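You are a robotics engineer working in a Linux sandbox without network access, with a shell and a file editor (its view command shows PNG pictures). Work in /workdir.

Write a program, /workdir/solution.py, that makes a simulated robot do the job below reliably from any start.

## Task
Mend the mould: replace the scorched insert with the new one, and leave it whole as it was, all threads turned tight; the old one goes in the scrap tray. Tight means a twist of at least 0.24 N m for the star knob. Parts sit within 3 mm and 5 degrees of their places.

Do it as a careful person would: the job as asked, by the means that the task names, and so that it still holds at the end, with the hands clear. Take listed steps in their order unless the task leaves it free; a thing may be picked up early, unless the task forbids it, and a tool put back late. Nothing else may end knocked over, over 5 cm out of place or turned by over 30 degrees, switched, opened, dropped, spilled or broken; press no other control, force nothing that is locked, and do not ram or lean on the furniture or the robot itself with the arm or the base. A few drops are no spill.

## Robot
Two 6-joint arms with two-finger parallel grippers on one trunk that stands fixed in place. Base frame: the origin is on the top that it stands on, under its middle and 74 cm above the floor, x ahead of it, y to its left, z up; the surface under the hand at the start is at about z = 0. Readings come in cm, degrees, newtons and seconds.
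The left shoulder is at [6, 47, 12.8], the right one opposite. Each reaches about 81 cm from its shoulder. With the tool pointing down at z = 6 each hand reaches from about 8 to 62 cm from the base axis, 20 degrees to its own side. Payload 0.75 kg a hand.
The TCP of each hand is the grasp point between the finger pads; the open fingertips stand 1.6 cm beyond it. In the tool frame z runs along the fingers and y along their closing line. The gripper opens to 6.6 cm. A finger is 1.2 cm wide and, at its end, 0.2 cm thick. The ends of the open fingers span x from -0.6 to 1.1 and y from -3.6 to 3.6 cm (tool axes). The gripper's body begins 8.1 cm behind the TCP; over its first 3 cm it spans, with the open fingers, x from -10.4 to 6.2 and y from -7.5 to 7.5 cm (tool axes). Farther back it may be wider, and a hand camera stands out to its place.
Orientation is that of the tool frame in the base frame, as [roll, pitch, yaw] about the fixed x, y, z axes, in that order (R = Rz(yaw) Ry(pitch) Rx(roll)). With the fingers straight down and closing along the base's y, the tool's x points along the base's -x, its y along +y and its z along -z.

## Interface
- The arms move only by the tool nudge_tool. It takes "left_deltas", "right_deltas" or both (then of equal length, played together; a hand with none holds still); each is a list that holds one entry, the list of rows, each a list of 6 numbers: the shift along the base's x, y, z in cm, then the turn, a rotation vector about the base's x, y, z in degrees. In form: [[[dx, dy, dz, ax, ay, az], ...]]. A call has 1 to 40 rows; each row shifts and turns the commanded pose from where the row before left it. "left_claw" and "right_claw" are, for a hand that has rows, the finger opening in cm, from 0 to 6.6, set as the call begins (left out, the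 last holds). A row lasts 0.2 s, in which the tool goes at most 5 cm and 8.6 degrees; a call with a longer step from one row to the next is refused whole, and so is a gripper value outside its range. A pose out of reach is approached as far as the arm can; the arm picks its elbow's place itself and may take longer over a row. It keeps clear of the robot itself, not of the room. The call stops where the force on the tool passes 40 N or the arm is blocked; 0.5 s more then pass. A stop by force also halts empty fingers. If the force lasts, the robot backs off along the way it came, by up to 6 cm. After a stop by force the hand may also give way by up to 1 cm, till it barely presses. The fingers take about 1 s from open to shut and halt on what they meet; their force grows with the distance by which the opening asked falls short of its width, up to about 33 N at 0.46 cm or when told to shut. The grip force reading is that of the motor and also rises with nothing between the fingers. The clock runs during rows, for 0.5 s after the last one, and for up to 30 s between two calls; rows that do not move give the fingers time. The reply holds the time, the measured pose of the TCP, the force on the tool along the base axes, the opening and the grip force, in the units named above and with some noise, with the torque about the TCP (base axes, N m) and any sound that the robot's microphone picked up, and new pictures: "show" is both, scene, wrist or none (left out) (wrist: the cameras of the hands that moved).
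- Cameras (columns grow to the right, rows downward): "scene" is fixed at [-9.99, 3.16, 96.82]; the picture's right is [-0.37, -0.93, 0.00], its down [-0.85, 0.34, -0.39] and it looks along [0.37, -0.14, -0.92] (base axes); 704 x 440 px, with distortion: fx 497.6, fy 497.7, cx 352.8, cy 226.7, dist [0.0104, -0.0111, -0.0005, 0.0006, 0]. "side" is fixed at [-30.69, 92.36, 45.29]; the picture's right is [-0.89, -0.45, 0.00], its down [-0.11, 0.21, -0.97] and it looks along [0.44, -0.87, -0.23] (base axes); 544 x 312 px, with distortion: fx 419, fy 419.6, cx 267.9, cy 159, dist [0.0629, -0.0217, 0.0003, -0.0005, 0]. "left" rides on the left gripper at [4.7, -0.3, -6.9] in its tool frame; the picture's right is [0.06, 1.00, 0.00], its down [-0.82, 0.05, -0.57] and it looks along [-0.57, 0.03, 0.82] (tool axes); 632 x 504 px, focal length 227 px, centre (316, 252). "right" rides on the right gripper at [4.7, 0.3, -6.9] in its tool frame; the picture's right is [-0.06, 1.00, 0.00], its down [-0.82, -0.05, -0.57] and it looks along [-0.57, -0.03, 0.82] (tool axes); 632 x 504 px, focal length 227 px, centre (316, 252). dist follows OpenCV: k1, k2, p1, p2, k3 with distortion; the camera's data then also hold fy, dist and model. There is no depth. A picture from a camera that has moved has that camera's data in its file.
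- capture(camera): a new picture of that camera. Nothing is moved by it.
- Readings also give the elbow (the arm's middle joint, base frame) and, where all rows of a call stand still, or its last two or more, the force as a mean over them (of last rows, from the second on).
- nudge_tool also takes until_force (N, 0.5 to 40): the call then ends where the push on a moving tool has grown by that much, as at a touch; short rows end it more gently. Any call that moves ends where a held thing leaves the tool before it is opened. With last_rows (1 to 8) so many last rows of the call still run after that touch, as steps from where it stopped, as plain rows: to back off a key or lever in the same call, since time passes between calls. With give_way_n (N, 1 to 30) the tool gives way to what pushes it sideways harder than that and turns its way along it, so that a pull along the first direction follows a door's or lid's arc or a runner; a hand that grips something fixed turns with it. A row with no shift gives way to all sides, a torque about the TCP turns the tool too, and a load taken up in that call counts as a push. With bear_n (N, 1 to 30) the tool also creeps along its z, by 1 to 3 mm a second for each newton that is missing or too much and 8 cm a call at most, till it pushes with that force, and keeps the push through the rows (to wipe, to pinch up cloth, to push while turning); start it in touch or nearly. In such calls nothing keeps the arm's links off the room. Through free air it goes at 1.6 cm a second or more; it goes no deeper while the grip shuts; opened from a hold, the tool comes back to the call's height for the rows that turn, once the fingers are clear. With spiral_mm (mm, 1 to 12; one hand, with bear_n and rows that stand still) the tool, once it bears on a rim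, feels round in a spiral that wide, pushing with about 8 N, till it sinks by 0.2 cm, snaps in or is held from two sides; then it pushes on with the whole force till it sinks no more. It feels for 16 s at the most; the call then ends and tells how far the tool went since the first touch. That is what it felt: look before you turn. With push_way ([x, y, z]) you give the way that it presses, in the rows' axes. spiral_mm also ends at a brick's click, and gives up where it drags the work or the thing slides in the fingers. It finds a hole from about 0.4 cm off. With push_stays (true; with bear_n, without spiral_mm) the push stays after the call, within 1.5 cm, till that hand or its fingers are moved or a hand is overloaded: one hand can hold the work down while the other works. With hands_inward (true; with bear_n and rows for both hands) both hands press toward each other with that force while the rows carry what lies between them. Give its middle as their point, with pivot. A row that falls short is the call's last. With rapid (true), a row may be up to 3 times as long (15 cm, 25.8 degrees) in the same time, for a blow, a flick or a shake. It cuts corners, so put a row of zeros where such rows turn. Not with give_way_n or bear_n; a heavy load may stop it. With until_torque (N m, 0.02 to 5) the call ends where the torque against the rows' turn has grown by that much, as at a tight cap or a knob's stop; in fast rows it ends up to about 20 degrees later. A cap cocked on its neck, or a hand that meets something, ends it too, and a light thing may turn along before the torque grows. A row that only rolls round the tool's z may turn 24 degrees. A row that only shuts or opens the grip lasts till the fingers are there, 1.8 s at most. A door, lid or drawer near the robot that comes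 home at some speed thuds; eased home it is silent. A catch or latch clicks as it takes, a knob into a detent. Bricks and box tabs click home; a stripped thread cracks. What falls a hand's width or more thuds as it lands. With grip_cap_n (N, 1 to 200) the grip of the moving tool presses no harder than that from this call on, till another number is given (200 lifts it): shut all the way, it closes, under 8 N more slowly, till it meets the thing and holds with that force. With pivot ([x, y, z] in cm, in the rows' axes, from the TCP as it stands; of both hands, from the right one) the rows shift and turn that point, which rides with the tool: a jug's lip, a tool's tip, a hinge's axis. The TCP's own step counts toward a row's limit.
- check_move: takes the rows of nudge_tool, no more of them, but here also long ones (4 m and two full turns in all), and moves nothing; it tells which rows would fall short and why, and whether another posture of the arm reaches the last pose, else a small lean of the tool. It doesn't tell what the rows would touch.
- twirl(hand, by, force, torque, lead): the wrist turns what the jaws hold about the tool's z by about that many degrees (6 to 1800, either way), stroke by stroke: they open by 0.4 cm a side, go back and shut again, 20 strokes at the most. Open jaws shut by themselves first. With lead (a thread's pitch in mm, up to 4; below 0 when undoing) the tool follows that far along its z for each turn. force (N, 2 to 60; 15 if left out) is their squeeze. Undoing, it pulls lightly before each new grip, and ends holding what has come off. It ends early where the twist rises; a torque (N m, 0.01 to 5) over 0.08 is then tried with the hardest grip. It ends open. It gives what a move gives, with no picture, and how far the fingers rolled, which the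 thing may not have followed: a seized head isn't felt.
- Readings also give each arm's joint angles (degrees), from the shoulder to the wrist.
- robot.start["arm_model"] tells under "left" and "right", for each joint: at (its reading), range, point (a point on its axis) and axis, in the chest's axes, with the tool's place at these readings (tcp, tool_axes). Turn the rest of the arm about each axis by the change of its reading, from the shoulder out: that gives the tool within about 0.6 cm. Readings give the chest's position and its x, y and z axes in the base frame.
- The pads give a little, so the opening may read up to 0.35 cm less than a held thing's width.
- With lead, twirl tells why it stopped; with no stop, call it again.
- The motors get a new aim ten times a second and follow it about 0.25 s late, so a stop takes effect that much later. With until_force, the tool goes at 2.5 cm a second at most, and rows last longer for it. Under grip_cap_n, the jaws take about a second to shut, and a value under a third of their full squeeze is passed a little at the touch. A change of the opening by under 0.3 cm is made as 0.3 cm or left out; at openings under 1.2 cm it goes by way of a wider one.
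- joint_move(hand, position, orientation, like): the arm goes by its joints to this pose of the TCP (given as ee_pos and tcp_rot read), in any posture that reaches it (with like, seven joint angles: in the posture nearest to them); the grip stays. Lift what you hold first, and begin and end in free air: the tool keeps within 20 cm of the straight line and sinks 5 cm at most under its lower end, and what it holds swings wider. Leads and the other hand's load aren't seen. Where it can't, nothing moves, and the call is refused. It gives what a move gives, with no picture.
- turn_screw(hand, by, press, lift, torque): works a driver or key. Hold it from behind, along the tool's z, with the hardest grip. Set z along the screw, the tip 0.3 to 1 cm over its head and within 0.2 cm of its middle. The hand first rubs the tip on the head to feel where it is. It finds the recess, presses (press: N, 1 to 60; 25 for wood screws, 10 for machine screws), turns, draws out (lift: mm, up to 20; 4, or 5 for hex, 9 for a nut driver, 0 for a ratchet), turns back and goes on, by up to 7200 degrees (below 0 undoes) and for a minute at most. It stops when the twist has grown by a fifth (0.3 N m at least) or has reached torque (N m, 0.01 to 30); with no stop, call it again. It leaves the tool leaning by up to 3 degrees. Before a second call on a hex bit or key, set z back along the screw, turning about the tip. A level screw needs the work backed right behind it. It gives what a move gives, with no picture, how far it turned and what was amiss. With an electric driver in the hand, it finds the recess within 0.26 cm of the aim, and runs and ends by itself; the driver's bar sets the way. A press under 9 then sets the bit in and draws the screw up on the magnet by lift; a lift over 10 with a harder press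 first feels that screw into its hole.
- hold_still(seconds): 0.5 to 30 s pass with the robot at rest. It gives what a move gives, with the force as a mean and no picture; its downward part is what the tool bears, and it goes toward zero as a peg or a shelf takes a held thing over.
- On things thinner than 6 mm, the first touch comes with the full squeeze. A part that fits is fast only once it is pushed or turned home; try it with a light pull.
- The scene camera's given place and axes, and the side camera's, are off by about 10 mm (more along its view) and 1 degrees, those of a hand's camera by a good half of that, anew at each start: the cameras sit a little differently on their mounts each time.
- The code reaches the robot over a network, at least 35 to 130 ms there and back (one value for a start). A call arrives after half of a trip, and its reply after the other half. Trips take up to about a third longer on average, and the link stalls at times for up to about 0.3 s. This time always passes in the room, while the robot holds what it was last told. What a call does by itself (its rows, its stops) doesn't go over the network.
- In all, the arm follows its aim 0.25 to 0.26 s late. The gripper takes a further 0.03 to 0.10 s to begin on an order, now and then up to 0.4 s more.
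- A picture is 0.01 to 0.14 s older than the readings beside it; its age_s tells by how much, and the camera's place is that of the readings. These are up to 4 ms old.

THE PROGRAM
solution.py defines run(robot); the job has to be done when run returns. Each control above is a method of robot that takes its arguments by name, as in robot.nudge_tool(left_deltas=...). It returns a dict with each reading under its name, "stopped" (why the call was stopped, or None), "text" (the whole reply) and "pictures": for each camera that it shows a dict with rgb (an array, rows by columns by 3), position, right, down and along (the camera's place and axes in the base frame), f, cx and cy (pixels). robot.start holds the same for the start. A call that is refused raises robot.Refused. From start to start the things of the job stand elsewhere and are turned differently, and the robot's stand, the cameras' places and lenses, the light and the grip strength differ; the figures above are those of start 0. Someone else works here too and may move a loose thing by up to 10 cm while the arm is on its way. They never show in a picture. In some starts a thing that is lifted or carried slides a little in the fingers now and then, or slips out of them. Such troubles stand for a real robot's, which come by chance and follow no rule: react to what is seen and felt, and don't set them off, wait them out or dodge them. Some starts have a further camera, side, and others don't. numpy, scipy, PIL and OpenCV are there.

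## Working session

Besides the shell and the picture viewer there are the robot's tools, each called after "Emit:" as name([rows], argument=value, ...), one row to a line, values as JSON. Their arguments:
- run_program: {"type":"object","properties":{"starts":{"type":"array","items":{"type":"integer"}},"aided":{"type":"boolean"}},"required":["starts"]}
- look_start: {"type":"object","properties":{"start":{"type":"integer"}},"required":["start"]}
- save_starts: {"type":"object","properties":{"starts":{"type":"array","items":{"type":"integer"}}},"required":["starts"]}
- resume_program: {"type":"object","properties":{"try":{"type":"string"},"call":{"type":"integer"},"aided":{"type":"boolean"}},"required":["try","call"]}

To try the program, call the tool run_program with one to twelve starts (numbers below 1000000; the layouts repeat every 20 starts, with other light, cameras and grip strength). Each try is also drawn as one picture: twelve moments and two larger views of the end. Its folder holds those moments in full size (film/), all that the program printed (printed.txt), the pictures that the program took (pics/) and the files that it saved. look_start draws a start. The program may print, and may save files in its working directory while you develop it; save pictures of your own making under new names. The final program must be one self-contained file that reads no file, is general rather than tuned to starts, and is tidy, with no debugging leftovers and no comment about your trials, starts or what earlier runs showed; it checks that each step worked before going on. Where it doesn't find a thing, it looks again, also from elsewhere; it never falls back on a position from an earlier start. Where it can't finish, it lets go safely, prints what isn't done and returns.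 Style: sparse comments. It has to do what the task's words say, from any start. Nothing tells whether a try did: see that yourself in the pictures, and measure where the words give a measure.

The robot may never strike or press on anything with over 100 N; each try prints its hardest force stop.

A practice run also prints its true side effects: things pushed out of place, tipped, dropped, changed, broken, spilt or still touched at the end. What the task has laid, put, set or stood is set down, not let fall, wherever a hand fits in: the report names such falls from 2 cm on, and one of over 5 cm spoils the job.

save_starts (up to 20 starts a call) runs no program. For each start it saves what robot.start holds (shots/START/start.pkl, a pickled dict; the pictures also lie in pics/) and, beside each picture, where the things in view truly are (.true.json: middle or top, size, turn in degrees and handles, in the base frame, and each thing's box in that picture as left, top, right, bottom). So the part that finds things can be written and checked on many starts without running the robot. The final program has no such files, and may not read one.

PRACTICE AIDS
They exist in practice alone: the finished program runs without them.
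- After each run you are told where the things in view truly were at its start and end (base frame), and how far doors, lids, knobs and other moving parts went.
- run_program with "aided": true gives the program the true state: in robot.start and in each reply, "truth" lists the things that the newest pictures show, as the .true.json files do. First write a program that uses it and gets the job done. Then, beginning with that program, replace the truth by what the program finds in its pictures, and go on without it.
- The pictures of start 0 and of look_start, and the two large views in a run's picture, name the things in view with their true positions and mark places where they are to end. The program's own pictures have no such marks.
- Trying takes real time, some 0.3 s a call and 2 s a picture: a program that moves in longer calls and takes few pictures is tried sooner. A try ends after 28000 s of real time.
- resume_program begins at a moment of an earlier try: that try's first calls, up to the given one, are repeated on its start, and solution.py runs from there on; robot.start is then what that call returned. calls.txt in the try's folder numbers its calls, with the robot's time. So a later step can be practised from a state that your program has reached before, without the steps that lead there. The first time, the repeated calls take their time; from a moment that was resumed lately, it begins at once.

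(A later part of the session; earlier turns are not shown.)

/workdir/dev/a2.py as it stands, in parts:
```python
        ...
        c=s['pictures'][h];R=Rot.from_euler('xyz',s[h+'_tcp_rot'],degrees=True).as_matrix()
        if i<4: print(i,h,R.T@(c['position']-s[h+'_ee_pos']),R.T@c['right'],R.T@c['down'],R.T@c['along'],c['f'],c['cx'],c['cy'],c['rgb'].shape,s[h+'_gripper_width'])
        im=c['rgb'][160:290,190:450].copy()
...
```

```bash
cd /workdir/dev; cat > vis0.py <<'EOF'
import numpy as np, cv2
from scipy.spatial.transform import Rotation as Rot
from scipy.spatial import ConvexHull
def rot(v): return Rot.from_rotvec(v,degrees=True).as_matrix()
def frame(p=(0,0,0),R=None):
    T=np.eye(4);T[:3,3]=p
    if R is not None:T[:3,:3]=R
    return T
def twist(x): return frame(x[:3],rot(x[3:]))
def untwist(T): return np.r_[T[:3,3],Rot.from_matrix(T[:3,:3]).as_rotvec(degrees=True)]
inv=np.linalg.inv
def ap(T,P): return P@T[:3,:3].T+T[:3,3]
def hull(P): return ConvexHull(P).equations
class Prism:
    def __init__(s,o,z0,z1,smooth=False,step=.3):
        s.o=np.array(o,float);s.z0=z0;s.z1=z1;s.smooth=smooth;s.step=step
        s.v=np.vstack([np.c_[s.o,np.full(len(s.o),z)] for z in (z0,z1)])
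        s.planes=np.unique(np.round(hull(s.v),6),axis=0)
    def edges(s,eye):
        a=s.o;b=np.roll(a,-1,0);d=b-a;L=np.linalg.norm(d,axis=1);d=d/L[:,None]
        front=((eye[:2]-a)*np.c_[d[:,1],-d[:,0]]).sum(1)>0
        P=[];T=[];K=[]
        for i in range(len(a)):
            n=max(1,int(L[i]/s.step));q=a[i]+np.outer((np.arange(n)+.5)/n,b[i]-a[i]);t=np.tile(np.r_[d[i],0],(n,1))
            P.append(np.c_[q,np.full(n,s.z1)]);T.append(t);K+=[int(front[i])]*n
            if front[i]: P.append(np.c_[q,np.full(n,s.z0)]);T.append(t);K+=[2]*n
            if front[i]!=front[i-1] or (front[i] and not s.smooth):
                n=max(1,int((s.z1-s.z0)/s.step));P.append(np.c_[np.tile(a[i],(n,1)),s.z0+(np.arange(n)+.5)/n*(s.z1-s.z0)]);T.append(np.tile([0,0,1.],(n,1)));K+=[3]*n
        return np.vstack(P),np.vstack(T),np.array(K)
def box(x,y,z0,z1,c=(0,0)): return Prism(np.array([[-1,-1],[1,-1],[1,1],[-1,1]])*[x/2,y/2]+c,z0,z1)
def disc(r,z0,z1,c=(0,0),n=24,lobe=0,ph=0):
    a=np.arange(n)*2*np.pi/n;rr=r+lobe*np.cos(6*(a-ph))
    return Prism(np.c_[rr*np.cos(a),rr*np.sin(a)]+c,z0,z1,True)
def hidden(P,eye,planes,grow=-.02):
    n=planes[:,:3];a=n@eye+planes[:,3]-grow;b=(P-eye)@n.T
    with np.errstate(divide='ignore',invalid='ignore'): t=-a/b
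    lo=np.where(b<0,t,0).max(1);hi=np.where(b>0,t,1).min(1)
    return np.maximum(lo,0)<np.minimum(hi,1)
class View:
    def __init__(s,c):
        s.rgb=c['rgb'];s.f=c['f'];s.c=np.array([c['cx'],c['cy']])-.5
        s.T=frame(c['position'],Rot.from_matrix(np.array([c['right'],c['down'],c['along']]).T).as_matrix())
        a=cv2.GaussianBlur(s.rgb.astype(np.float32),(0,0),.7);L=a.mean(2)
        s.feat=np.dstack([np.log(L+25),(a[...,2]-a[...,0])/(L+25)*1.0,(a[...,1]-(a[...,0]+a[...,2])/2)/(L+25)])
    def px(s,Q): return Q[...,:2]/np.maximum(Q[...,2:],.1)*s.f+s.c
    def profile(s,uv,n,reach):
        d=np.arange(-reach-1,reach+1.01,.5);t=np.c_[-n[:,1],n[:,0]];acc=0
        for k in (-1.5,0,1.5):
            g=(uv+k*t)[:,None]+d[None,:,None]*n[:,None]
            acc=acc+cv2.remap(s.feat,g[...,0].astype(np.float32),g[...,1].astype(np.float32),cv2.INTER_LINEAR,borderMode=cv2.BORDER_REPLICATE)/3
        return d[2:-2],acc[:,3:-1]-acc[:,1:-3]
def peak(d,g,sig):
    r=g/(g+.06)
    pk=np.zeros_like(r);pk[:,1:-1]=(g[:,1:-1]>=g[:,2:])&(g[:,1:-1]>g[:,:-2])
    sc=pk*r**2*np.exp(-.5*(d/sig)**2);k=np.clip(sc.argmax(1),1,len(d)-2);i=np.arange(len(g))
    a,b,c=g[i,k-1],g[i,k],g[i,k+1]
    return d[k]+.25*np.clip((c-a)/np.maximum(2*b-a-c,1e-6),-1,1),(r[i,k]**2)*(sc[i,k]>0)
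def visible(v,prisms,T,blocks):
    eye=inv(T)[:3,3];E=[p.edges(eye) for p in prisms]
    P=np.vstack([e[0] for e in E]);D=np.vstack([e[1] for e in E]);K=np.concatenate([e[2]+10*i for i,e in enumerate(E)])
    Q=ap(T,P);uv=v.px(Q);ok=(Q[:,2]>2)&(uv>4).all(1)&(uv<np.array(v.rgb.shape[1::-1])-5).all(1)
    for i,p in enumerate(prisms): ok&=~hidden(P,eye,p.planes,.05)|(K//10==i)
    for Tb,pl in blocks: ok&=~hidden(ap(inv(Tb),Q),inv(Tb)[:3,3],pl,.15)
    return P[ok],D[ok],K[ok]
def normals(v,T,P,D):
    uv=v.px(ap(T,P));t=v.px(ap(T,P+.01*D))-uv;t/=np.linalg.norm(t,axis=1)[:,None]+1e-12
    return uv,np.c_[t[:,1],-t[:,0]]
def fit(v,prisms,T0,sd,blocks=(),sigs=(6,4,3,2,1.5,1,1),use=None,start=None):
    x=np.zeros(6) if start is None else untwist(inv(T0)@start);W=np.diag(1/np.array(sd,float)**2)
    for sig in sigs:
        T=T0@twist(x);P,D,K=visible(v,prisms,T,blocks)
        if use: m=use(K);P,D,K=P[m],D[m],K[m]
        uv,n=normals(v,T,P,D);d,g=v.profile(uv,n,int(2.5*sig+1));off,w=peak(d,np.linalg.norm(g,axis=2),sig)
        J=np.array([((v.px(ap(T0@twist(x+e*1e-3),P))-uv)*n).sum(1)*1e3 for e in np.eye(6)]).T
        dx=np.zeros(6)
        for _ in range(6):
            r=off-J@dx;ww=w/(1+(r/(.5*sig))**2)/sig**2
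            H=J.T@(J*ww[:,None])+W;dx=np.linalg.solve(H,J.T@(ww*off)-W@x)
        x=x+dx
    r=off-J@dx
    return T0@twist(x),dict(q=(w*(abs(r)<1)).mean(),rms=np.sqrt((ww*r*r).sum()/ww.sum()),P=P,D=D,K=K,obs=uv+off[:,None]*n,n=n,w=ww,r=r,C=inv(H))
def coarse(v,prisms,T0,blocks,use=None,span=45):
    f=cv2.GaussianBlur(v.feat,(0,0),1.5);gx=cv2.Sobel(f,-1,1,0)/8;gy=cv2.Sobel(f,-1,0,1)/8
    G=[]
    for a in np.arange(12)*np.pi/12:
        g=np.linalg.norm(gx*np.cos(a)+gy*np.sin(a),axis=2);h=np.linalg.norm(-gx*np.sin(a)+gy*np.cos(a),axis=2);g=np.maximum(g-h,0)
        G.append(np.pad(cv2.GaussianBlur(g/(g+.03),(0,0),1.5),span))
    out=[];c=ap(T0,np.array([0,0,4.]))
    for roll in (-6,-3,0,3,6):
      for sc in (.93,1,1.07):
        T=frame(c*sc)@frame(R=rot(c/np.linalg.norm(c)*roll))@frame(-c)@T0
        P,D,K=visible(v,prisms,T,blocks)
        if use: m=use(K);P,D=P[m],D[m]
        uv,n=normals(v,T,P,D);b=np.round(np.arctan2(n[:,1],n[:,0])/np.pi*12).astype(int)%12
        S=sum(G[k][y:y+2*span+1,x:x+2*span+1] for (x,y),k in zip(np.round(uv).astype(int),b))/len(b)
        y,x=np.unravel_index(S.argmax(),S.shape);z=np.median(ap(T,P)[:,2])
        out.append((S.max(),frame([(x-span)/v.f*z,(y-span)/v.f*z,0])@T))
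    out.sort(key=lambda a:-a[0]);return [o[1] for o in out]
def draw(v,prisms,T,blocks=(),im=None,sc=2,col=(0,255,0)):
    if im is None: im=cv2.resize(v.rgb,None,fx=sc,fy=sc,interpolation=cv2.INTER_CUBIC)
    P,D,K=visible(v,prisms,T,blocks)
    for u in v.px(ap(T,P)): cv2.circle(im,tuple(np.round(((u+.5)*sc-.5)*16).astype(int)),14,col,-1,cv2.LINE_AA,4)
    return im
EOF
cat > b1.py <<'EOF'
import pickle,sys
from vis0 import *
from PIL import Image
np.set_printoptions(precision=2,suppress=True,linewidth=200)
def mould(hb=2.6,bx=9,by=19,px=5.6,py=18.4,p0=3.8,p1=5.2,br=1.2,bz=7.4,kr=1.53,kl=.12,k0=6.5,k1=7.4,ph=0):
    return [box(bx,by,0,hb),box(px,py,p0,p1),disc(br,p1,bz),disc(kr,k0,k1,(0,7.4),36,kl,ph),disc(kr,k0,k1,(0,-7.4),36,kl,ph)]
def fingers(Tct,w):
    P=np.array([[1.3,-.5,2],[-1.2,-.5,2],[1.3,.8,2],[-1.2,.8,2],[-2.6,-.5,-6],[1.6,-.5,-6],[1.6,4.5,-4],[-2.6,4.5,-6]])
    return [(Tct,hull((P+[0,w/2,0])*[1,s,1])) for s in (1,-1)]
def tool(r,h): return frame(r[h+'_ee_pos'],Rot.from_euler('xyz',r[h+'_tcp_rot'],degrees=True).as_matrix())
if __name__=='__main__':
    S=mould();res=[];ims=[]
    for st in (0,2,5,9,14,17):
        d=pickle.load(open(f'../runs/003_start{st}/log.pkl','rb'))
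        for i,e in enumerate(d['log']):
            if e['tag']!='mould':continue
            h=e['h'];v=View(e['r']['pictures'][h]);Tt=tool(e['r'],h);B=fingers(inv(v.T)@Tt,6.6)
            T0=inv(v.T)@frame(d['M']);best=None
            for Ti in coarse(v,S,T0,B)[:4]:
                T,o=fit(v,S,T0,[2,2,2,8,8,8],B,start=Ti)
                if best is None or o['q']>best[1]['q']:best=T,o
            T,o=best
            Tc=frame(d['M'])@inv(T);Ttrue=Tc@inv(v.T)@Tt
            if st==0: print(st,i,h,'q %.2f rms %.2f'%(o['q'],o['rms']),Ttrue[:3,3]-Tt[:3,3],untwist(Ttrue@inv(Tt))[3:],np.sqrt(np.diag(o['C'])))
            res.append((st,i,T,o))
            if st==0 and h=='right':ims.append(draw(v,S,T,B,sc=1))
    pickle.dump(res,open('b1.pkl','wb'))
    Image.fromarray(np.vstack([np.hstack([i[:400] for i in ims[k*3:k*3+3]]) for k in range(3)])).save('../m1.png')
EOF
time python3 b1.py
```

```text
0 8 left q 0.44 rms 0.33 [-0.4   0.77  1.33] [-0.49  1.51  1.7 ] [0.03 0.06 0.07 0.24 0.32 0.14]
0 9 left q 0.54 rms 0.37 [-0.66 -0.12  1.19] [-0.23  1.63  1.62] [0.01 0.03 0.04 0.24 0.16 0.07]
0 10 left q 0.56 rms 0.37 [-0.66 -0.02  1.09] [-0.45  1.85  1.73] [0.01 0.02 0.03 0.2  0.13 0.06]
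0 11 left q 0.44 rms 0.46 [-0.37 -0.28  0.76] [2.25 3.51 2.  ] [0.01 0.03 0.03 0.23 0.15 0.07]
0 12 left q 0.43 rms 0.32 [-0.62  0.53  1.06] [-0.56  1.38  1.92] [0.03 0.02 0.05 0.23 0.21 0.16]
0 13 left q 0.38 rms 0.35 [-0.19  0.84  1.06] [-0.46  1.08  1.85] [0.02 0.02 0.03 0.14 0.19 0.08]
0 14 left q 0.42 rms 0.32 [0.42 0.6  1.04] [0.03 1.22 1.66] [0.02 0.02 0.05 0.25 0.21 0.15]
0 15 left q 0.39 rms 0.35 [-0.17  0.76  1.14] [-0.44  1.08  1.87] [0.02 0.03 0.03 0.16 0.22 0.09]
0 16 left q 0.44 rms 0.33 [-0.14  0.93  1.04] [-0.76  1.26  1.69] [0.01 0.02 0.02 0.18 0.16 0.07]
0 17 left q 0.42 rms 0.45 [-0.62  0.02  1.02] [-0.49  2.24  1.73] [0.01 0.02 0.03 0.2  0.12 0.06]
0 18 left q 0.46 rms 0.33 [-0.59 -0.53  1.  ] [-0.24  0.39  1.68] [0.01 0.02 0.02 0.2  0.16 0.08]
0 19 left q 0.47 rms 0.26 [-0.72 -0.12  1.03] [-0.47  1.35  1.62] [0.02 0.02 0.04 0.26 0.33 0.15]
0 20 left q 0.50 rms 0.27 [-0.91  0.    0.87] [-0.42  1.43  1.76] [0.02 0.02 0.03 0.22 0.27 0.15]
0 22 left q 0.44 rms 0.34 [-0.8   0.4   1.18] [-0.25  1.57  2.06] [0.05 0.02 0.04 0.23 0.3  0.23]
0 25 left q 0.36 rms 0.48 [-0.21  0.87  1.3 ] [-0.23  1.98  2.  ] [0.02 0.06 0.03 0.11 0.23 0.11]
0 34 right q 0.45 rms 0.32 [0.47 0.39 0.17] [-0.28  1.38  1.91] [0.03 0.05 0.05 0.21 0.31 0.13]
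0 35 right q 0.49 rms 0.33 [ 0.91 -0.49 -0.07] [-0.19  1.57  2.04] [0.02 0.02 0.03 0.18 0.18 0.07]
0 36 right q 0.52 rms 0.34 [ 0.8  -0.49 -0.04] [-0.15  1.23  1.9 ] [0.01 0.02 0.02 0.15 0.16 0.05]
0 37 right q 0.53 rms 0.29 [ 0.81 -0.47 -0.05] [-0.43  1.38  1.73] [0.01 0.02 0.03 0.24 0.15 0.05]
0 38 right q 0.48 rms 0.46 [0.82 0.26 0.03] [-1.33  1.95  1.45] [0.02 0.02 0.04 0.19 0.19 0.15]
0 39 right q 0.36 rms 0.35 [ 0.18  0.47 -0.04] [0.07 0.93 1.75] [0.01 0.01 0.02 0.11 0.17 0.07]
0 40 right q 0.39 rms 0.38 [-0.45  0.36 -0.03] [-0.11  0.79  1.87] [0.02 0.02 0.04 0.23 0.2  0.14]
0 41 right q 0.37 rms 0.35 [ 0.14  0.48 -0.01] [0.03 0.9  1.78] [0.02 0.03 0.03 0.14 0.21 0.09]
0 42 right q 0.44 rms 0.32 [0.2  0.38 0.01] [0.35 1.   1.9 ] [0.01 0.02 0.02 0.17 0.14 0.07]
0 43 right q 0.51 rms 0.32 [ 0.83 -0.3   0.02] [-1.03  1.27  1.88] [0.01 0.01 0.02 0.17 0.15 0.05]
0 44 right q 0.44 rms 0.33 [ 0.56 -1.04 -0.03] [0.1  1.78 1.81] [0.01 0.03 0.03 0.27 0.14 0.12]
0 45 right q 0.46 rms 0.30 [ 0.88 -0.56  0.02] [-0.28  1.91  1.83] [0.02 0.02 0.03 0.21 0.29 0.11]
0 46 right q 0.51 rms 0.28 [ 0.93 -0.54  0.09] [-0.95  1.36  1.66] [0.02 0.02 0.03 0.18 0.23 0.11]
0 48 right q 0.44 rms 0.32 [ 0.84 -0.09  0.03] [-0.64  1.4   1.59] [0.05 0.02 0.03 0.2  0.27 0.2 ]
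0 51 right q 0.35 rms 0.42 [ 0.26  0.38 -0.  ] [-0.04  1.15  1.58] [0.02 0.06 0.02 0.13 0.19 0.09]
real	2m50.822s
user	2m34.733s
sys	0m16.064s
```

View /workdir/m1.png

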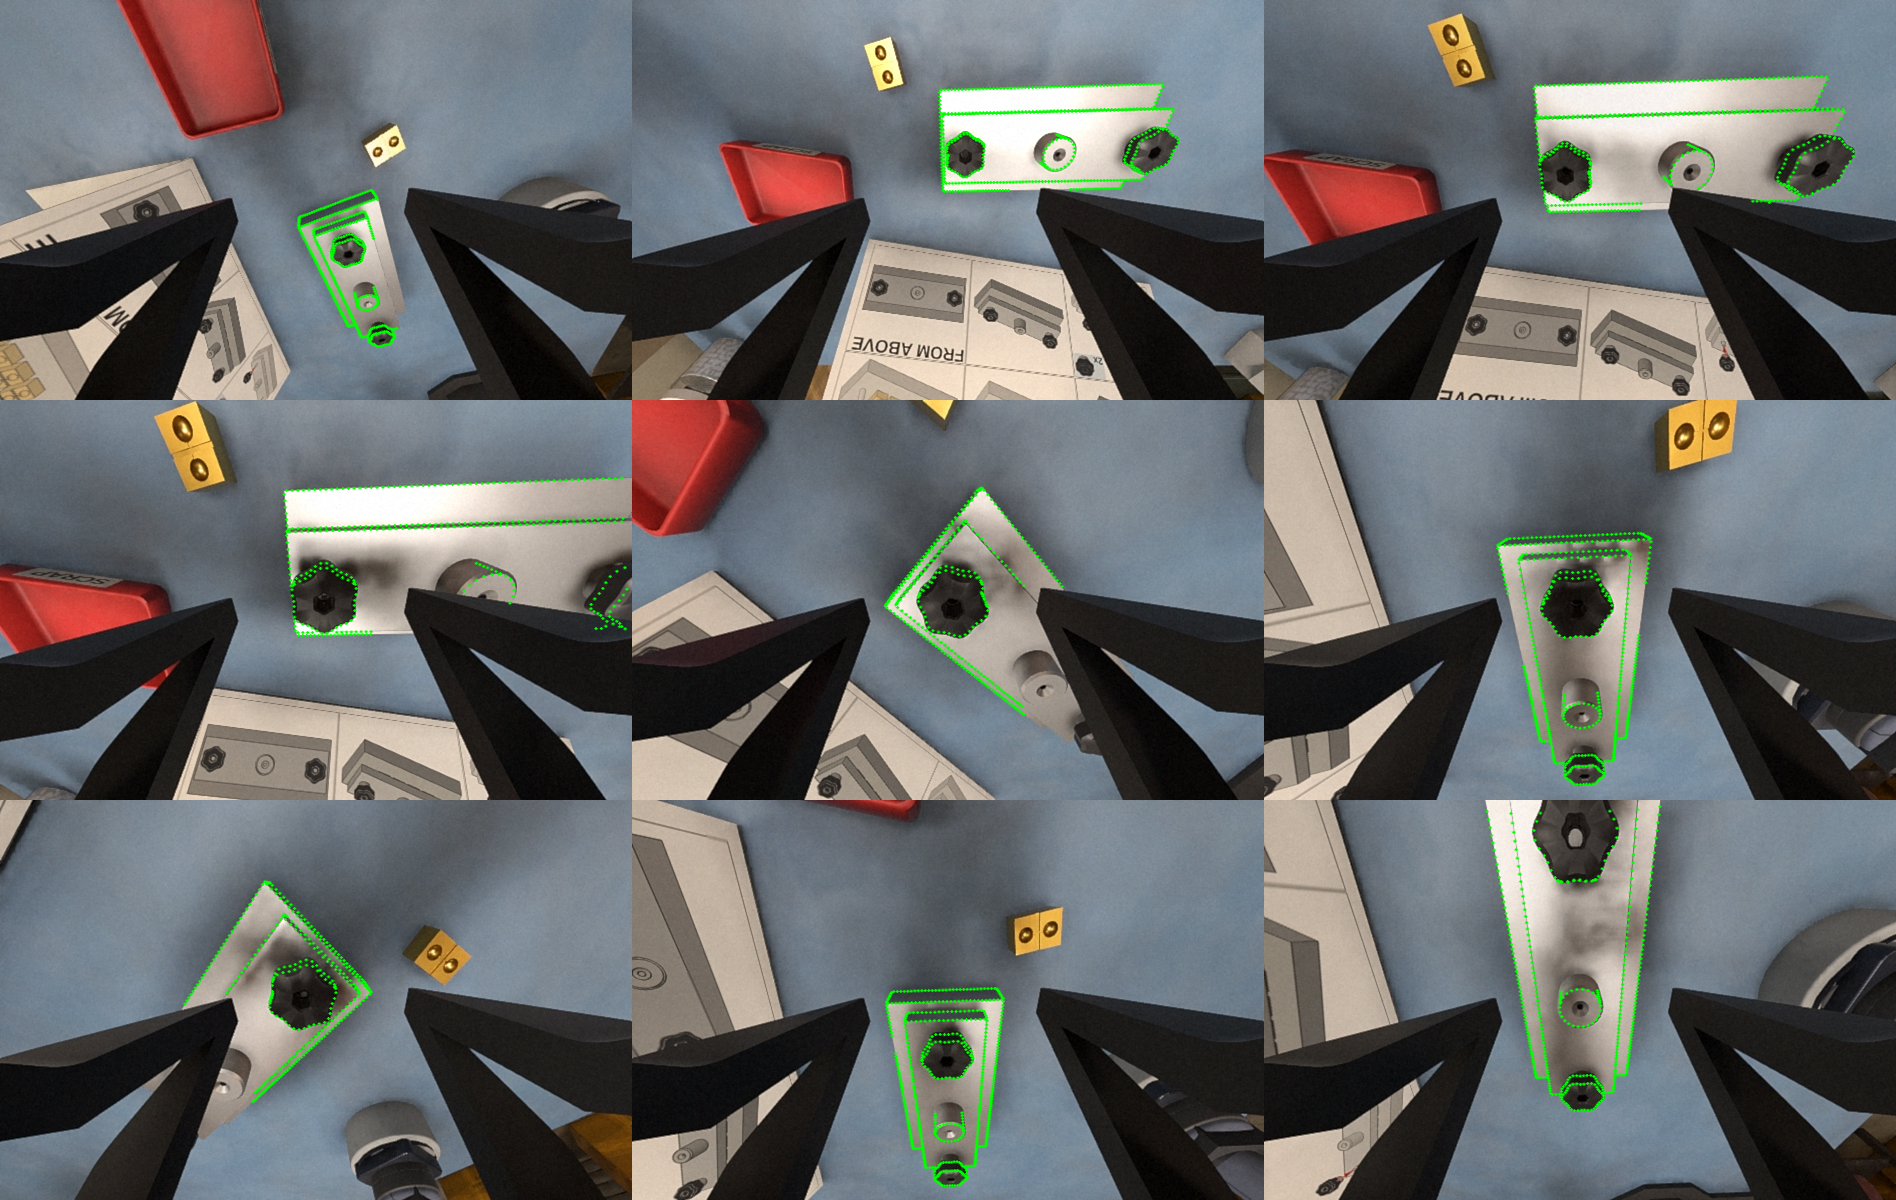

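```bash
cd /workdir/dev; cat > b2.py <<'EOF'
from b1 import *
D={st:pickle.load(open(f'../runs/003_start{st}/log.pkl','rb')) for st in (0,2,5,9,14,17)}
res=pickle.load(open('b1.pkl','rb'))
names='hb px py p0 p1 br bz kr kl k0 k1'.split();g=dict(hb=2.6,px=5.6,py=18.4,p0=3.8,p1=5.2,br=1.25,bz=7.4,kr=1.53,kl=.12,k0=6.3,k1=7.4)
V={(st,i):View(D[st]['log'][i]['r']['pictures'][D[st]['log'][i]['h']]) for st,i,_,_ in res}
for it in range(4):
    S=mould(**g);H=np.zeros((11,11));b=np.zeros(11);new=[]
    for st,i,T,o in res:
        e=D[st]['log'][i];v=V[st,i];B=fingers(inv(v.T)@tool(e['r'],e['h']),6.6)
        T,o=fit(v,S,T,[2,2,2,8,8,8],B,sigs=(3,2,1.5,1) if it<2 else (1.5,1),use=lambda K:K!=2);new.append((st,i,T,o))
        P,K,n,w=o['P'],o['K']//10,o['n'],o['w'];ez=np.array([0,0,1.]);G=np.zeros((11,len(P),3))
        def zz(m,a,b,z0,z1):
            s=(P[m,2]-z0)/(z1-z0)
            if a is not None:G[a,m,2]=1-s
            G[b,m,2]=s
        zz(K==0,None,0,0,g['hb']);zz(K==1,3,4,g['p0'],g['p1']);zz(K==2,4,6,g['p1'],g['bz']);zz(K>2,9,10,g['k0'],g['k1'])
        G[1,K==1,0]=P[K==1,0]/g['px'];G[2,K==1,1]=P[K==1,1]/g['py']
        c=P[:,:2]-np.outer((K==3)*7.4-(K==4)*7.4,[0,1]);u=c/np.linalg.norm(c,axis=1)[:,None]
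        G[5,K==2,:2]=u[K==2];G[7,K>2,:2]=u[K>2];G[8,K>2,:2]=(u*np.cos(6*np.arctan2(u[:,1],u[:,0]))[:,None])[K>2]
        uv=v.px(ap(T,P));r=((o['obs']-uv)*n).sum(1)
        Jg=np.array([((v.px(ap(T,P+1e-3*d))-uv)*n).sum(1)*1e3 for d in G]).T
        Jp=np.array([((v.px(ap(T@twist(d*1e-3),P))-uv)*n).sum(1)*1e3 for d in np.eye(6)]).T
        A=Jp.T@(Jp*w[:,None]);Bm=Jg.T@(Jp*w[:,None]);H+=Jg.T@(Jg*w[:,None])-Bm@inv(A)@Bm.T;b+=Jg.T@(w*r)-Bm@inv(A)@(Jp.T@(w*r))
    d=np.linalg.solve(H,b)
    for k,x in zip(names,d):g[k]+=x*1.3
    res=new;print({k:round(float(x),3) for k,x in g.items()},np.mean([o['q'] for *_,o in res]),np.mean([o['rms'] for *_,o in res]))
pickle.dump(res,open('b2.pkl','wb'))
EOF
time python3 b2.py
cat > b3.py <<'EOF'
from b1 import *
from scipy.optimize import least_squares
res=pickle.load(open('b2.pkl','rb'));out={}
for st in (0,2,5,9,14,17):
    d=pickle.load(open(f'../runs/003_start{st}/log.pkl','rb'))
    for h in ('left','right'):
        E=[(d['log'][i],frame(d['M'])@inv(T),o) for s,i,T,o in res if s==st and d['log'][i]['h']==h]
        def nomcam(e):
            c=e['r']['pictures'][h];return frame(c['position'],Rot.from_matrix(np.array([c['right'],c['down'],c['along']]).T).as_matrix())
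        def f(x,show=False):
            r=[]
            for e,Tc,o in E:
                Tt=tool(e['r'],h);N=inv(Tt)@nomcam(e);X=frame(N[:3,3]+x[:3],rot(x[3:6])@N[:3,:3])
                Tr=Tc@inv(X);dp=Tr[:3,3]-Tt[:3,3]-x[6:9];dr=Rot.from_matrix(Tr[:3,:3]@Tt[:3,:3].T@rot(x[9:]).T).as_rotvec(degrees=True)
                r.append(np.r_[dp/.05,dr/.3])
                if show:print('   ',e['p'],dp,dr,'%.2f'%o['q'])
            return np.r_[np.ravel(r),x[2]*2,x[5]*1]
        x=least_squares(f,np.zeros(12),loss='soft_l1').x;r=f(x)[:-2].reshape(-1,6)*([.05]*3+[.3]*3)
        print(st,h,'mount',x[:6],'err',x[6:],'mad',np.median(abs(r),0)*1.5);out[st,h]=x
        if st==2:f(x,True)
pickle.dump(out,open('b3.pkl','wb'))
EOF
python3 b3.py
```

```text
{'hb': -4.408, 'px': 5.584, 'py': 18.388, 'p0': -3.176, 'p1': -1.8, 'br': 1.247, 'bz': 0.415, 'kr': 1.559, 'kl': 0.112, 'k0': -0.716, 'k1': 0.344} 0.48502046 0.32354168058846794Traceback (most recent call last):
  File "/workdir/dev/b2.py", line 24, in <module>
    d=np.linalg.solve(H,b)
    r = gufunc(a, b, signature=signature)
    raise LinAlgError("Singular matrix")
numpy.linalg.LinAlgError: Singular matrix

real	0m23.683s
user	0m16.824s
sys	0m6.986s
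Traceback (most recent call last):
  File "/workdir/dev/b3.py", line 3, in <module>
    res=pickle.load(open('b2.pkl','rb'));out={}
                    ~~~~^^^^^^^^^^^^^^^
FileNotFoundError: [Errno 2] No such file or directory: 'b2.pkl'
```

```bash
cd /workdir/dev; sed -i 's/    d=np.linalg.solve(H,b)/    H[4,4]+=1e12;d=np.linalg.solve(H,b)/' b2.py; time python3 b2.py; python3 b3.py
```

```text
{'hb': 2.592, 'px': 5.584, 'py': 18.388, 'p0': 3.824, 'p1': 5.2, 'br': 1.247, 'bz': 7.416, 'kr': 1.559, 'kl': 0.112, 'k0': 6.285, 'k1': 7.345} 0.48502046 0.32354168058846794
{'hb': 2.592, 'px': 5.573, 'py': 18.384, 'p0': 3.819, 'p1': 5.2, 'br': 1.238, 'bz': 7.458, 'kr': 1.575, 'kl': 0.108, 'k0': 6.294, 'k1': 7.319} 0.5116603 0.29403565485707334
{'hb': 2.594, 'px': 5.567, 'py': 18.383, 'p0': 3.816, 'p1': 5.2, 'br': 1.228, 'bz': 7.491, 'kr': 1.58, 'kl': 0.108, 'k0': 6.299, 'k1': 7.313} 0.5219761 0.2803074268811117
{'hb': 2.595, 'px': 5.562, 'py': 18.383, 'p0': 3.814, 'p1': 5.2, 'br': 1.221, 'bz': 7.5, 'kr': 1.581, 'kl': 0.108, 'k0': 6.302, 'k1': 7.313} 0.5238527 0.27514712463912705
0 left mount [ 0.75 -0.06 -0.41  0.14 -0.06  0.03] err [-0.07  0.06  0.63 -0.3   1.18  1.84] mad [0.04 0.06 0.04 0.16 0.32 0.11]
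0 right mount [-0.85 -0.21  0.57  0.37  0.19 -1.23] err [ 0.05 -0.33  0.56  0.05  1.37  0.56] mad [0.05 0.04 0.03 0.1  0.1  0.11]
2 left mount [ 0.17  0.81  0.49  0.12 -0.28  4.27] err [-0.39  0.08  0.44 -1.38  2.78  0.7 ] mad [0.03 0.03 0.03 0.27 0.18 0.28]
    [26. 20. 18.] [-0.11 -0.04  0.05] [-0.48 -0.21 -0.3 ] 0.51
    [26. 12. 20.] [-0.06  0.01  0.04] [-0.12 -0.11 -0.56] 0.64
    [26. 10. 14.] [ 0.01 -0.02  0.01] [-0.04 -0.09 -0.15] 0.64
    [26.  11.4 11. ] [ 0.02 -0.03 -0.01] [-0.04 -0.12  0.19] 0.59
    [26.  11.4 11. ] [0.04 0.03 0.  ] [-0.18  0.06  0.15] 0.52
    [26.  11.4 11. ] [-0.    0.02  0.  ] [-0.01 -0.05  0.12] 0.53
    [26.  11.4 12. ] [ 0.03 -0.02  0.  ] [ 0.33  0.02 -0.1 ] 0.56
    [26. 16. 13.] [-0.01 -0.02  0.01] [-0.23 -0.07  0.13] 0.51
    [26.  5. 13.] [0.04 0.09 0.04] [ 0.06  0.19 -0.31] 0.55
    [26.  5. 12.] [ 0.03 -0.    0.01] [ 0.18  0.   -0.19] 0.60
    [26.  9. 13.] [ 0.03 -0.   -0.06] [-0.19 -0.24 -0.09] 0.58
    [21.  9. 13.] [-0.01  0.04 -0.05] [ 0.1   0.48 -0.08] 0.62
    [21.  9. 13.] [-0.02  0.16 -0.17] [0.55 0.3  0.19] 0.65
    [17. 14.  7.] [-0.02 -0.02  0.03] [0.22 0.32 0.69] 0.57
    [22. 24.  6.] [-0.02 -0.16 -0.02] [-0.02 -0.18  0.86] 0.50
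2 right mount [ 0.23  0.23  0.17 -0.15  0.33  0.54] err [-0.31  0.38  0.43  1.93  0.74 -2.5 ] mad [0.02 0.03 0.03 0.11 0.13 0.2 ]
    [ 26. -12.  18.] [ 0.07 -0.03 -0.02] [ 0.06 -0.08 -0.05] 0.47
    [26. -4. 20.] [ 0.06 -0.03  0.  ] [-0.14 -0.15  0.16] 0.58
    [26. -2. 14.] [0.04 0.01 0.03] [-0.14  0.08  0.05] 0.61
    [26.  -3.4 11. ] [-0.04  0.01 -0.02] [-0.08 -0.2  -0.09] 0.60
    [26.  -3.4 11. ] [-0.01  0.02 -0.  ] [ 0.07 -0.11 -0.01] 0.49
    [26.  -3.4 11. ] [ 0.01 -0.01  0.01] [ 0.02 -0.05 -0.14] 0.47
    [26.  -3.4 12. ] [ 0.    0.03 -0.02] [-0.28  0.05  0.03] 0.46
    [26. -8. 13.] [ 0.01 -0.01 -0.02] [ 0.   -0.22 -0.17] 0.45
    [26.  3. 13.] [-0.   -0.05  0.04] [0.18 0.1  0.15] 0.50
    [26.  3. 12.] [0.   0.01 0.02] [-0.13  0.06  0.08] 0.54
    [26. -1. 13.] [ 0.01 -0.02 -0.01] [ 0.06 -0.06  0.1 ] 0.55
    [21. -1. 13.] [-0.02 -0.02 -0.03] [ 0.06 -0.01  0.21] 0.61
    [21. -1. 13.] [-0.02 -0.01  0.03] [0.26 0.61 0.21] 0.60
    [17. -6.  7.] [-0.1   0.07  0.11] [ 0.04  0.65 -0.32] 0.57
    [ 22. -16.   6.] [-0.02  0.11 -0.07] [-0.   -0.05 -0.36] 0.42
5 left mount [-0.51  0.49  0.17 -0.    0.33 -0.06] err [-0.11 -0.64  0.15 -1.36 -1.3  -0.25] mad [0.02 0.04 0.06 0.16 0.14 0.16]
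5 right mount [ 0.37  0.4  -0.17  0.67  0.51 -0.97] err [ 0.11  0.04  0.52 -0.36 -1.33  2.19] mad [0.02 0.03 0.03 0.3  0.26 0.17]
9 left mount [-1.    0.04  1.37  0.31 -0.37 -1.03] err [ 0.56  0.36  0.37  1.94 -1.21 -0.11] mad [0.07 0.05 0.04 0.25 0.19 0.15]
9 right mount [-0.59 -0.51  0.2  -0.04  0.53  0.87] err [ 0.13  0.33 -0.39 -0.43 -2.6   1.14] mad [0.05 0.04 0.04 0.23 0.1  0.3 ]
14 left mount [ 0.56 -0.11  0.04 -0.03  0.27 -0.63] err [ 0.06 -0.4  -0.08  1.22 -2.89 -0.06] mad [0.04 0.04 0.07 0.22 0.2  0.41]
14 right mount [-0.56  0.54  0.35  0.04 -0.43  1.44] err [ 0.62  0.25  0.18 -2.48 -4.26  2.45] mad [0.06 0.11 0.06 0.43 0.17 0.31]
17 left mount [-0.31 -0.32 -0.49  0.09  0.2  -0.03] err [-0.27 -0.13  0.47 -1.11  0.75  1.29] mad [0.03 0.01 0.04 0.1  0.16 0.14]
17 right mount [ 0.21 -0.2  -0.58 -0.07  0.44  0.22] err [ 0.08  0.37 -0.06 -0.11 -1.9   1.35] mad [0.04 0.05 0.05 0.27 0.19 0.17]
real	0m29.965s
user	0m24.687s
sys	0m5.455s
```

```bash
cd /workdir/dev; cat > f1.py <<'EOF'
from b1 import *
import scipy.sparse as sp, scipy.sparse.linalg as spl
HE=pickle.load(open('b3.pkl','rb'))
def nominal(h):
    s=1 if h=='left' else -1
    return frame([4.7,-.3*s,-6.87],Rot.from_matrix(np.array([[.06*s,.998,0],[-.8165,.049*s,-.5753],[-.5742,.0345*s,.818]]).T).as_matrix())
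def mount(h,x): N=nominal(h);return frame(N[:3,3]+x[:3],rot(x[3:])@N[:3,:3])
def px(p,k):
    x,y=p; x-=948*(k==1); return np.array([(x+.5)/1.5-.5,(y+.5)/1.5-.5+160])
X=mount('right',np.array([-.85,-.17,.32,.39,0,.1]))
L0={'E1':(0,(349,62),(355,87),None),'E2':(0,(340,60),(120,121),None),'E3':(0,(353,100),(228,420),None),'E4':(0,(250,166),(126,247),None),'E5':(1,(1176,250),(1060,275),None),'E6':(0,(250,180),(175,271),None),'E7':(0,(157,297),(84,414),None),'E8':(1,(1105,405),(1015,353),None)}
Z={'E1':(1.55,1.65),'E2':(1.4,-1.5),'E3':(1.3,-5.2),'E4':(-2.0,-4.15),'E5':(-4.25,-4.9),'E6':(-1.5,-3.1),'E7':(-3.6,-5.5),'E8':(-5.55,-5.6)}
L=[]
for n,(k,a,b,_) in L0.items():
    E=[]
    for p,z in zip((a,b),Z[n]):
        r=X[:3,:3]@np.r_[(px(p,k)-[315.5,251.5])/227.1,1];P=X[:3,3]+r*(z-X[2,3])/r[2];E.append([P[0],-P[1]-[6.6,4][k]/2,P[2]])
    L.append(E)
L=np.array(L);print(L.reshape(-1,6))
cams=[]
for st in (0,2,5,9,14,17):
    d=pickle.load(open(f'../runs/003_start{st}/log.pkl','rb'))
    for h in ('left','right'):
        x=HE[st,h][:6].copy();x[2]=0;x[5]=0
        cams.append(dict(h=h,x=x,x0=x.copy(),sd=np.array([.03,.03,.5,.1,.1,.35]),ims=[(View(e['r']['pictures'][h]),e['r'][h+'_gripper_width']) for e in d['log'] if e['tag']=='finger' and e['h']==h]))
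for st in range(40):
    s=pickle.load(open(f'../shots/{st}/start.pkl','rb'))
    if st not in (0,2,5,9,14,17):
        for h in ('left','right'): cams.append(dict(h=h,x=np.zeros(6),x0=np.zeros(6),sd=np.array([.5,.5,.5,.35,.35,.35]),ims=[(View(s['pictures'][h]),6.6)]))
for c in cams:
    for v,w in c['ims']: v.feat=v.feat[...,:1].copy()
NS=np.array([4,14,20,8,8,8,10,8]);LI=np.repeat(np.arange(8),NS);FR=np.concatenate([(np.arange(n)+.5)/n for n in NS]);POL=np.array([1,-1,1,1,1,-1,-1,1])
def pts(L,w,df=0):
    P=L[LI,0]+(FR+df)[:,None]*(L[LI,1]-L[LI,0])+[0,w/2,0]
    return np.vstack([P*[1,-1,1],P])
def pr(c,v,w,x,L,df=0): return v.px(ap(inv(mount(c['h'],x)),pts(L,w,df)))
def meas(c,v,w,L,sig):
    uv=pr(c,v,w,c['x'],L);t=pr(c,v,w,c['x'],L,.01)-uv;t/=np.linalg.norm(t,axis=1)[:,None]
    n=np.c_[t[:,1],-t[:,0]]*np.r_[POL[LI],-POL[LI]][:,None]*np.tile(np.where(LI==3,1,1),2)[:,None]
    n*=np.tile(np.array([1,1,1,1,1,1,1,1])[LI],2)[:,None]
    d,g=v.profile(uv,n,int(2.5*sig+1));off,wt=peak(d,np.maximum(g if g.ndim==2 else g[...,0],0)*.5,sig)
    ok=(uv>4).all(1)&(uv<[627,499]).all(1)&np.tile(~((LI==1)&(FR>.3)&(w<3))&~((LI==5)&(w<5.5))&~((LI==3)&(w<5.5)&(FR<.5))&~((LI==3)&(w<3))&~((LI==0)&(w<3)),2)
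    return uv,n,off,wt*ok
def jx(c,v,w,L,uv,n): return np.array([((pr(c,v,w,c['x']+e*1e-3,L)-uv)*n).sum(1)*1e3 for e in np.eye(6)]).T
def fitcam(c,L,sigs):
    for sig in sigs:
        M=[meas(c,v,w,L,sig) for v,w in c['ims']];J=np.vstack([jx(c,v,w,L,m[0],m[1]) for (v,w),m in zip(c['ims'],M)]);off=np.concatenate([m[2] for m in M]);wt=np.concatenate([m[3] for m in M]);dx=np.zeros(6);W=np.diag(c['sd']**-2)
        for _ in range(6):
            r=off-J@dx;ww=wt/(1+(r/(.5*sig))**2)/sig**2;dx=np.linalg.solve(J.T@(J*ww[:,None])+W,J.T@(ww*off)-W@(c['x']-c['x0']))
        c['x']=c['x']+dx
    c['q']=(wt*(abs(r)<1)).mean();c['rms']=np.sqrt((ww*r*r).sum()/ww.sum())
def search(c,L):
    v,w=c['ims'][0];g=cv2.GaussianBlur(v.feat,(0,0),2.5);uv,n,_,_=meas(c,v,w,L,1);best=-9
    for dx in np.arange(-1.4,1.5,.2):
      for dy in np.arange(-1.4,1.5,.2):
        for dz in np.arange(-1.2,1.3,.3):
            x=np.array([dx,dy,dz,0,0,0]);u=pr(c,v,w,x,L);a=np.clip((u+4*n).astype(int),0,[631,503]);b=np.clip((u-4*n).astype(int),0,[631,503])
            s=np.clip(g[a[:,1],a[:,0]]-g[b[:,1],b[:,0]],-.3,.3).mean()
            if s>best:best=s;c['x']=x
def ba(cs,L,sig):
    H=np.eye(48)*.5;b=np.zeros(48)
    for c in cs:
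        A=np.diag(c['sd']**-2);ga=-A@(c['x']-c['x0']);B=np.zeros((48,6))
        for v,w in c['ims']:
            uv,n,off,wt=meas(c,v,w,L,sig);ww=wt/(1+(off/(.5*sig))**2)/sig**2;J=jx(c,v,w,L,uv,n)
            G=np.array([((pr(c,v,w,c['x'],L+e.reshape(8,2,3)*1e-3)-uv)*n).sum(1)*1e3 for e in np.eye(48)]).T
            A+=J.T@(J*ww[:,None]);ga+=J.T@(ww*off);B+=G.T@(J*ww[:,None]);H+=G.T@(G*ww[:,None]);b+=G.T@(ww*off)
        H-=B@inv(A)@B.T;b-=B@inv(A)@ga;c['tmp']=A,B,ga
    for k,(i,j) in enumerate([(i,j) for i in range(8) for j in range(2)]):
        t=L[i,1]-L[i,0];t/=np.linalg.norm(t);H[3*k:3*k+3,3*k:3*k+3]+=np.outer(t,t)*1e4
    d=np.linalg.solve(H,b)
    for c in cs: A,B,ga=c['tmp'];c['x']=c['x']+inv(A)@(ga-B.T@d)
    return L+d.reshape(8,2,3)
if __name__=='__main__':
    c=cams[1];c['x']=np.array([-.85,-.17,.32,.39,0,.1]);v,w=c['ims'][0]
    for i in range(8):
        uv,n,off,wt=meas(c,v,w,L,2);m=np.tile(LI==i,2);a=(uv+3*n)[m].astype(int).clip(0,[631,503]);b=(uv-3*n)[m].astype(int).clip(0,[631,503])
        if (v.feat[a[:,1],a[:,0]]-v.feat[b[:,1],b[:,0]]).mean()<0:POL[i]*=-1
    print(POL)
    for s in (8,6,4,3,2,2):L=ba([c],L,s)
    for c in cams[:12]: search(c,L);fitcam(c,L,(8,6,4))
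    for s in (6,4,4,3,3,2,2,1.5,1.5):L=ba(cams[:12],L,s)
    for c in cams[12:]: search(c,L)
    for c in cams: fitcam(c,L,(6,4,3,2,1.5,1))
    good=[c for c in cams if c['q']>.3];print(len(good),len(cams))
    for s in (2,1.5,1,1,1,1):L=ba(good,L,s)
    for c in cams: fitcam(c,L,(3,2,1.5,1))
    print(repr(np.round(L.reshape(-1,6),3).tolist()))
    for c in cams[:12]:
        x=c['x'].copy();x0=c['x0'];c['x0']=np.zeros(6);c['sd']=np.array([.5,.5,.5,.35,.35,.35]);fitcam(c,L,(2,1,1));a=c['x'].copy();c['ims']=c['ims'][:1];fitcam(c,L,(2,1,1))
        print(c['h'],x0,a-x0,c['x']-a,'%.2f %.2f'%(c['q'],c['rms']))
    A=np.array([c['x'] for c in good]);print(A.mean(0),A.std(0),np.sort([c['q'] for c in cams]))
    pickle.dump((L,POL),open('f1.pkl','wb'))
    ims=[]
    for c in cams[12:18]:
        v,w=c['ims'][0];im=(255*(v.rgb/255.)**.6).astype('uint8')
        for u in pr(c,v,w,c['x'],L): cv2.circle(im,tuple(np.round(u*16).astype(int)),16,(0,255,0),-1,cv2.LINE_AA,4)
        ims.append(im[170:])
    Image.fromarray(np.vstack([np.hstack(ims[:3]),np.hstack(ims[3:])])).save('../m1.png')
EOF
time python3 f1.py
```

```text
[[ 0.67 -0.03  1.55 -0.08  0.04  1.65]
 [ 0.79  0.11  1.4   1.02  3.04 -1.5 ]
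 [-0.28  0.05  1.3  -1.01 -0.21 -5.2 ]
 [ 0.27  0.73 -2.    0.88  0.69 -4.15]
 [ 0.9   0.74 -4.25  1.46  1.06 -4.9 ]
 [-0.48  1.35 -1.5  -1.09  2.07 -3.1 ]
 [-1.04  1.96 -3.6   0.28  0.31 -5.5 ]
 [ 0.63  0.67 -5.55  1.68  0.56 -5.6 ]]
[ 1 -1  1  1  1 -1 -1 -1]
80 80
[[0.647, 0.014, 1.585, -0.113, 0.001, 1.557], [0.855, 0.224, 1.394, 1.621, 1.871, -2.393], [-0.26, 0.038, 1.28, -2.515, 0.65, -4.919], [0.515, 0.423, -1.908, 0.955, 0.61, -4.113], [0.956, 0.611, -4.272, 1.6, 0.691, -4.967], [-0.297, 1.245, -1.596, -0.928, 1.994, -3.194], [-1.505, 2.363, -4.459, 0.301, 0.532, -5.699], [0.607, 0.767, -5.563, 1.685, 0.789, -5.556]]
left [ 0.75 -0.06  0.    0.14 -0.06  0.  ] [ 0.01  0.04 -0.98  0.11  0.14  0.09] [-0.   -0.02  0.   -0.06  0.02 -0.07] 0.52 0.27
right [-0.85 -0.21  0.    0.37  0.19  0.  ] [ 0.03  0.01  0.26 -0.19 -0.06 -0.17] [ 0.01  0.02 -0.    0.05 -0.09  0.08] 0.47 0.25
left [ 0.17  0.81  0.    0.12 -0.28  0.  ] [ 0.04 -0.31  0.32  0.23 -0.03  0.23] [-0.01 -0.03  0.   -0.1   0.05 -0.12] 0.54 0.25
right [ 0.23  0.23  0.   -0.15  0.33  0.  ] [ 0.01 -0.05  0.16 -0.07 -0.1   0.31] [ 0.    0.    0.    0.01 -0.04  0.02] 0.53 0.23
left [-0.51  0.49  0.   -0.    0.33  0.  ] [ 0.01  0.03  0.23  0.08 -0.19 -0.22] [ 0.   -0.02  0.   -0.05 -0.03 -0.08] 0.53 0.21
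right [0.37 0.4  0.   0.67 0.51 0.  ] [-0.03  0.02 -0.63 -0.04  0.05 -0.09] [ 0.03 -0.05  0.01 -0.21 -0.24 -0.1 ] 0.48 0.35
left [-1.    0.04  0.    0.31 -0.37  0.  ] [-0.01  0.08  0.9  -0.03 -0.07 -0.42] [-0.   -0.01 -0.01 -0.03  0.04 -0.03] 0.43 0.22
right [-0.59 -0.51  0.   -0.04  0.53  0.  ] [-0.03 -0.09  0.43  0.04 -0.11  0.12] [ 0.01  0.02  0.    0.06 -0.08  0.09] 0.48 0.23
left [ 0.56 -0.11  0.   -0.03  0.27  0.  ] [ 0.01  0.08  0.03 -0.13 -0.18  0.06] [-0.   -0.01  0.   -0.01 -0.01 -0.05] 0.50 0.24
right [-0.56  0.54  0.    0.04 -0.43  0.  ] [ 0.03 -0.17  0.29  0.31 -0.2  -0.62] [-0.01  0.02 -0.    0.04  0.15  0.12] 0.48 0.28
left [-0.31 -0.32  0.    0.09  0.2   0.  ] [ 0.01  0.05 -0.72  0.07 -0.23  0.05] [-0.01 -0.01  0.01 -0.06  0.03 -0.04] 0.60 0.21
right [ 0.21 -0.2   0.   -0.07  0.44  0.  ] [-0.02 -0.04 -0.54  0.08 -0.09 -0.05] [-0.    0.    0.    0.01  0.01  0.01] 0.55 0.23
[-0.06  0.02  0.    0.01  0.09 -0.02] [0.5  0.34 0.54 0.27 0.26 0.27] [0.34 0.35 0.4  0.4  0.41 0.41 0.42 0.42 0.42 0.42 0.42 0.43 0.43 0.43 0.43 0.43 0.43 0.44 0.44 0.44 0.45 0.45 0.45 0.46 0.46 0.46 0.46 0.47 0.47 0.48 0.48 0.48 0.48 0.48 0.48 0.48 0.49 0.49 0.49
 0.49 0.5  0.5  0.5  0.5  0.5  0.51 0.51 0.51 0.51 0.51 0.51 0.51 0.51 0.51 0.52 0.52 0.52 0.52 0.53 0.53 0.53 0.53 0.53 0.53 0.54 0.54 0.54 0.54 0.54 0.54 0.54 0.55 0.55 0.56 0.56 0.56 0.57 0.58
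 0.6  0.6 ]
real	1m19.681s
user	1m14.658s
sys	0m5.147s
```

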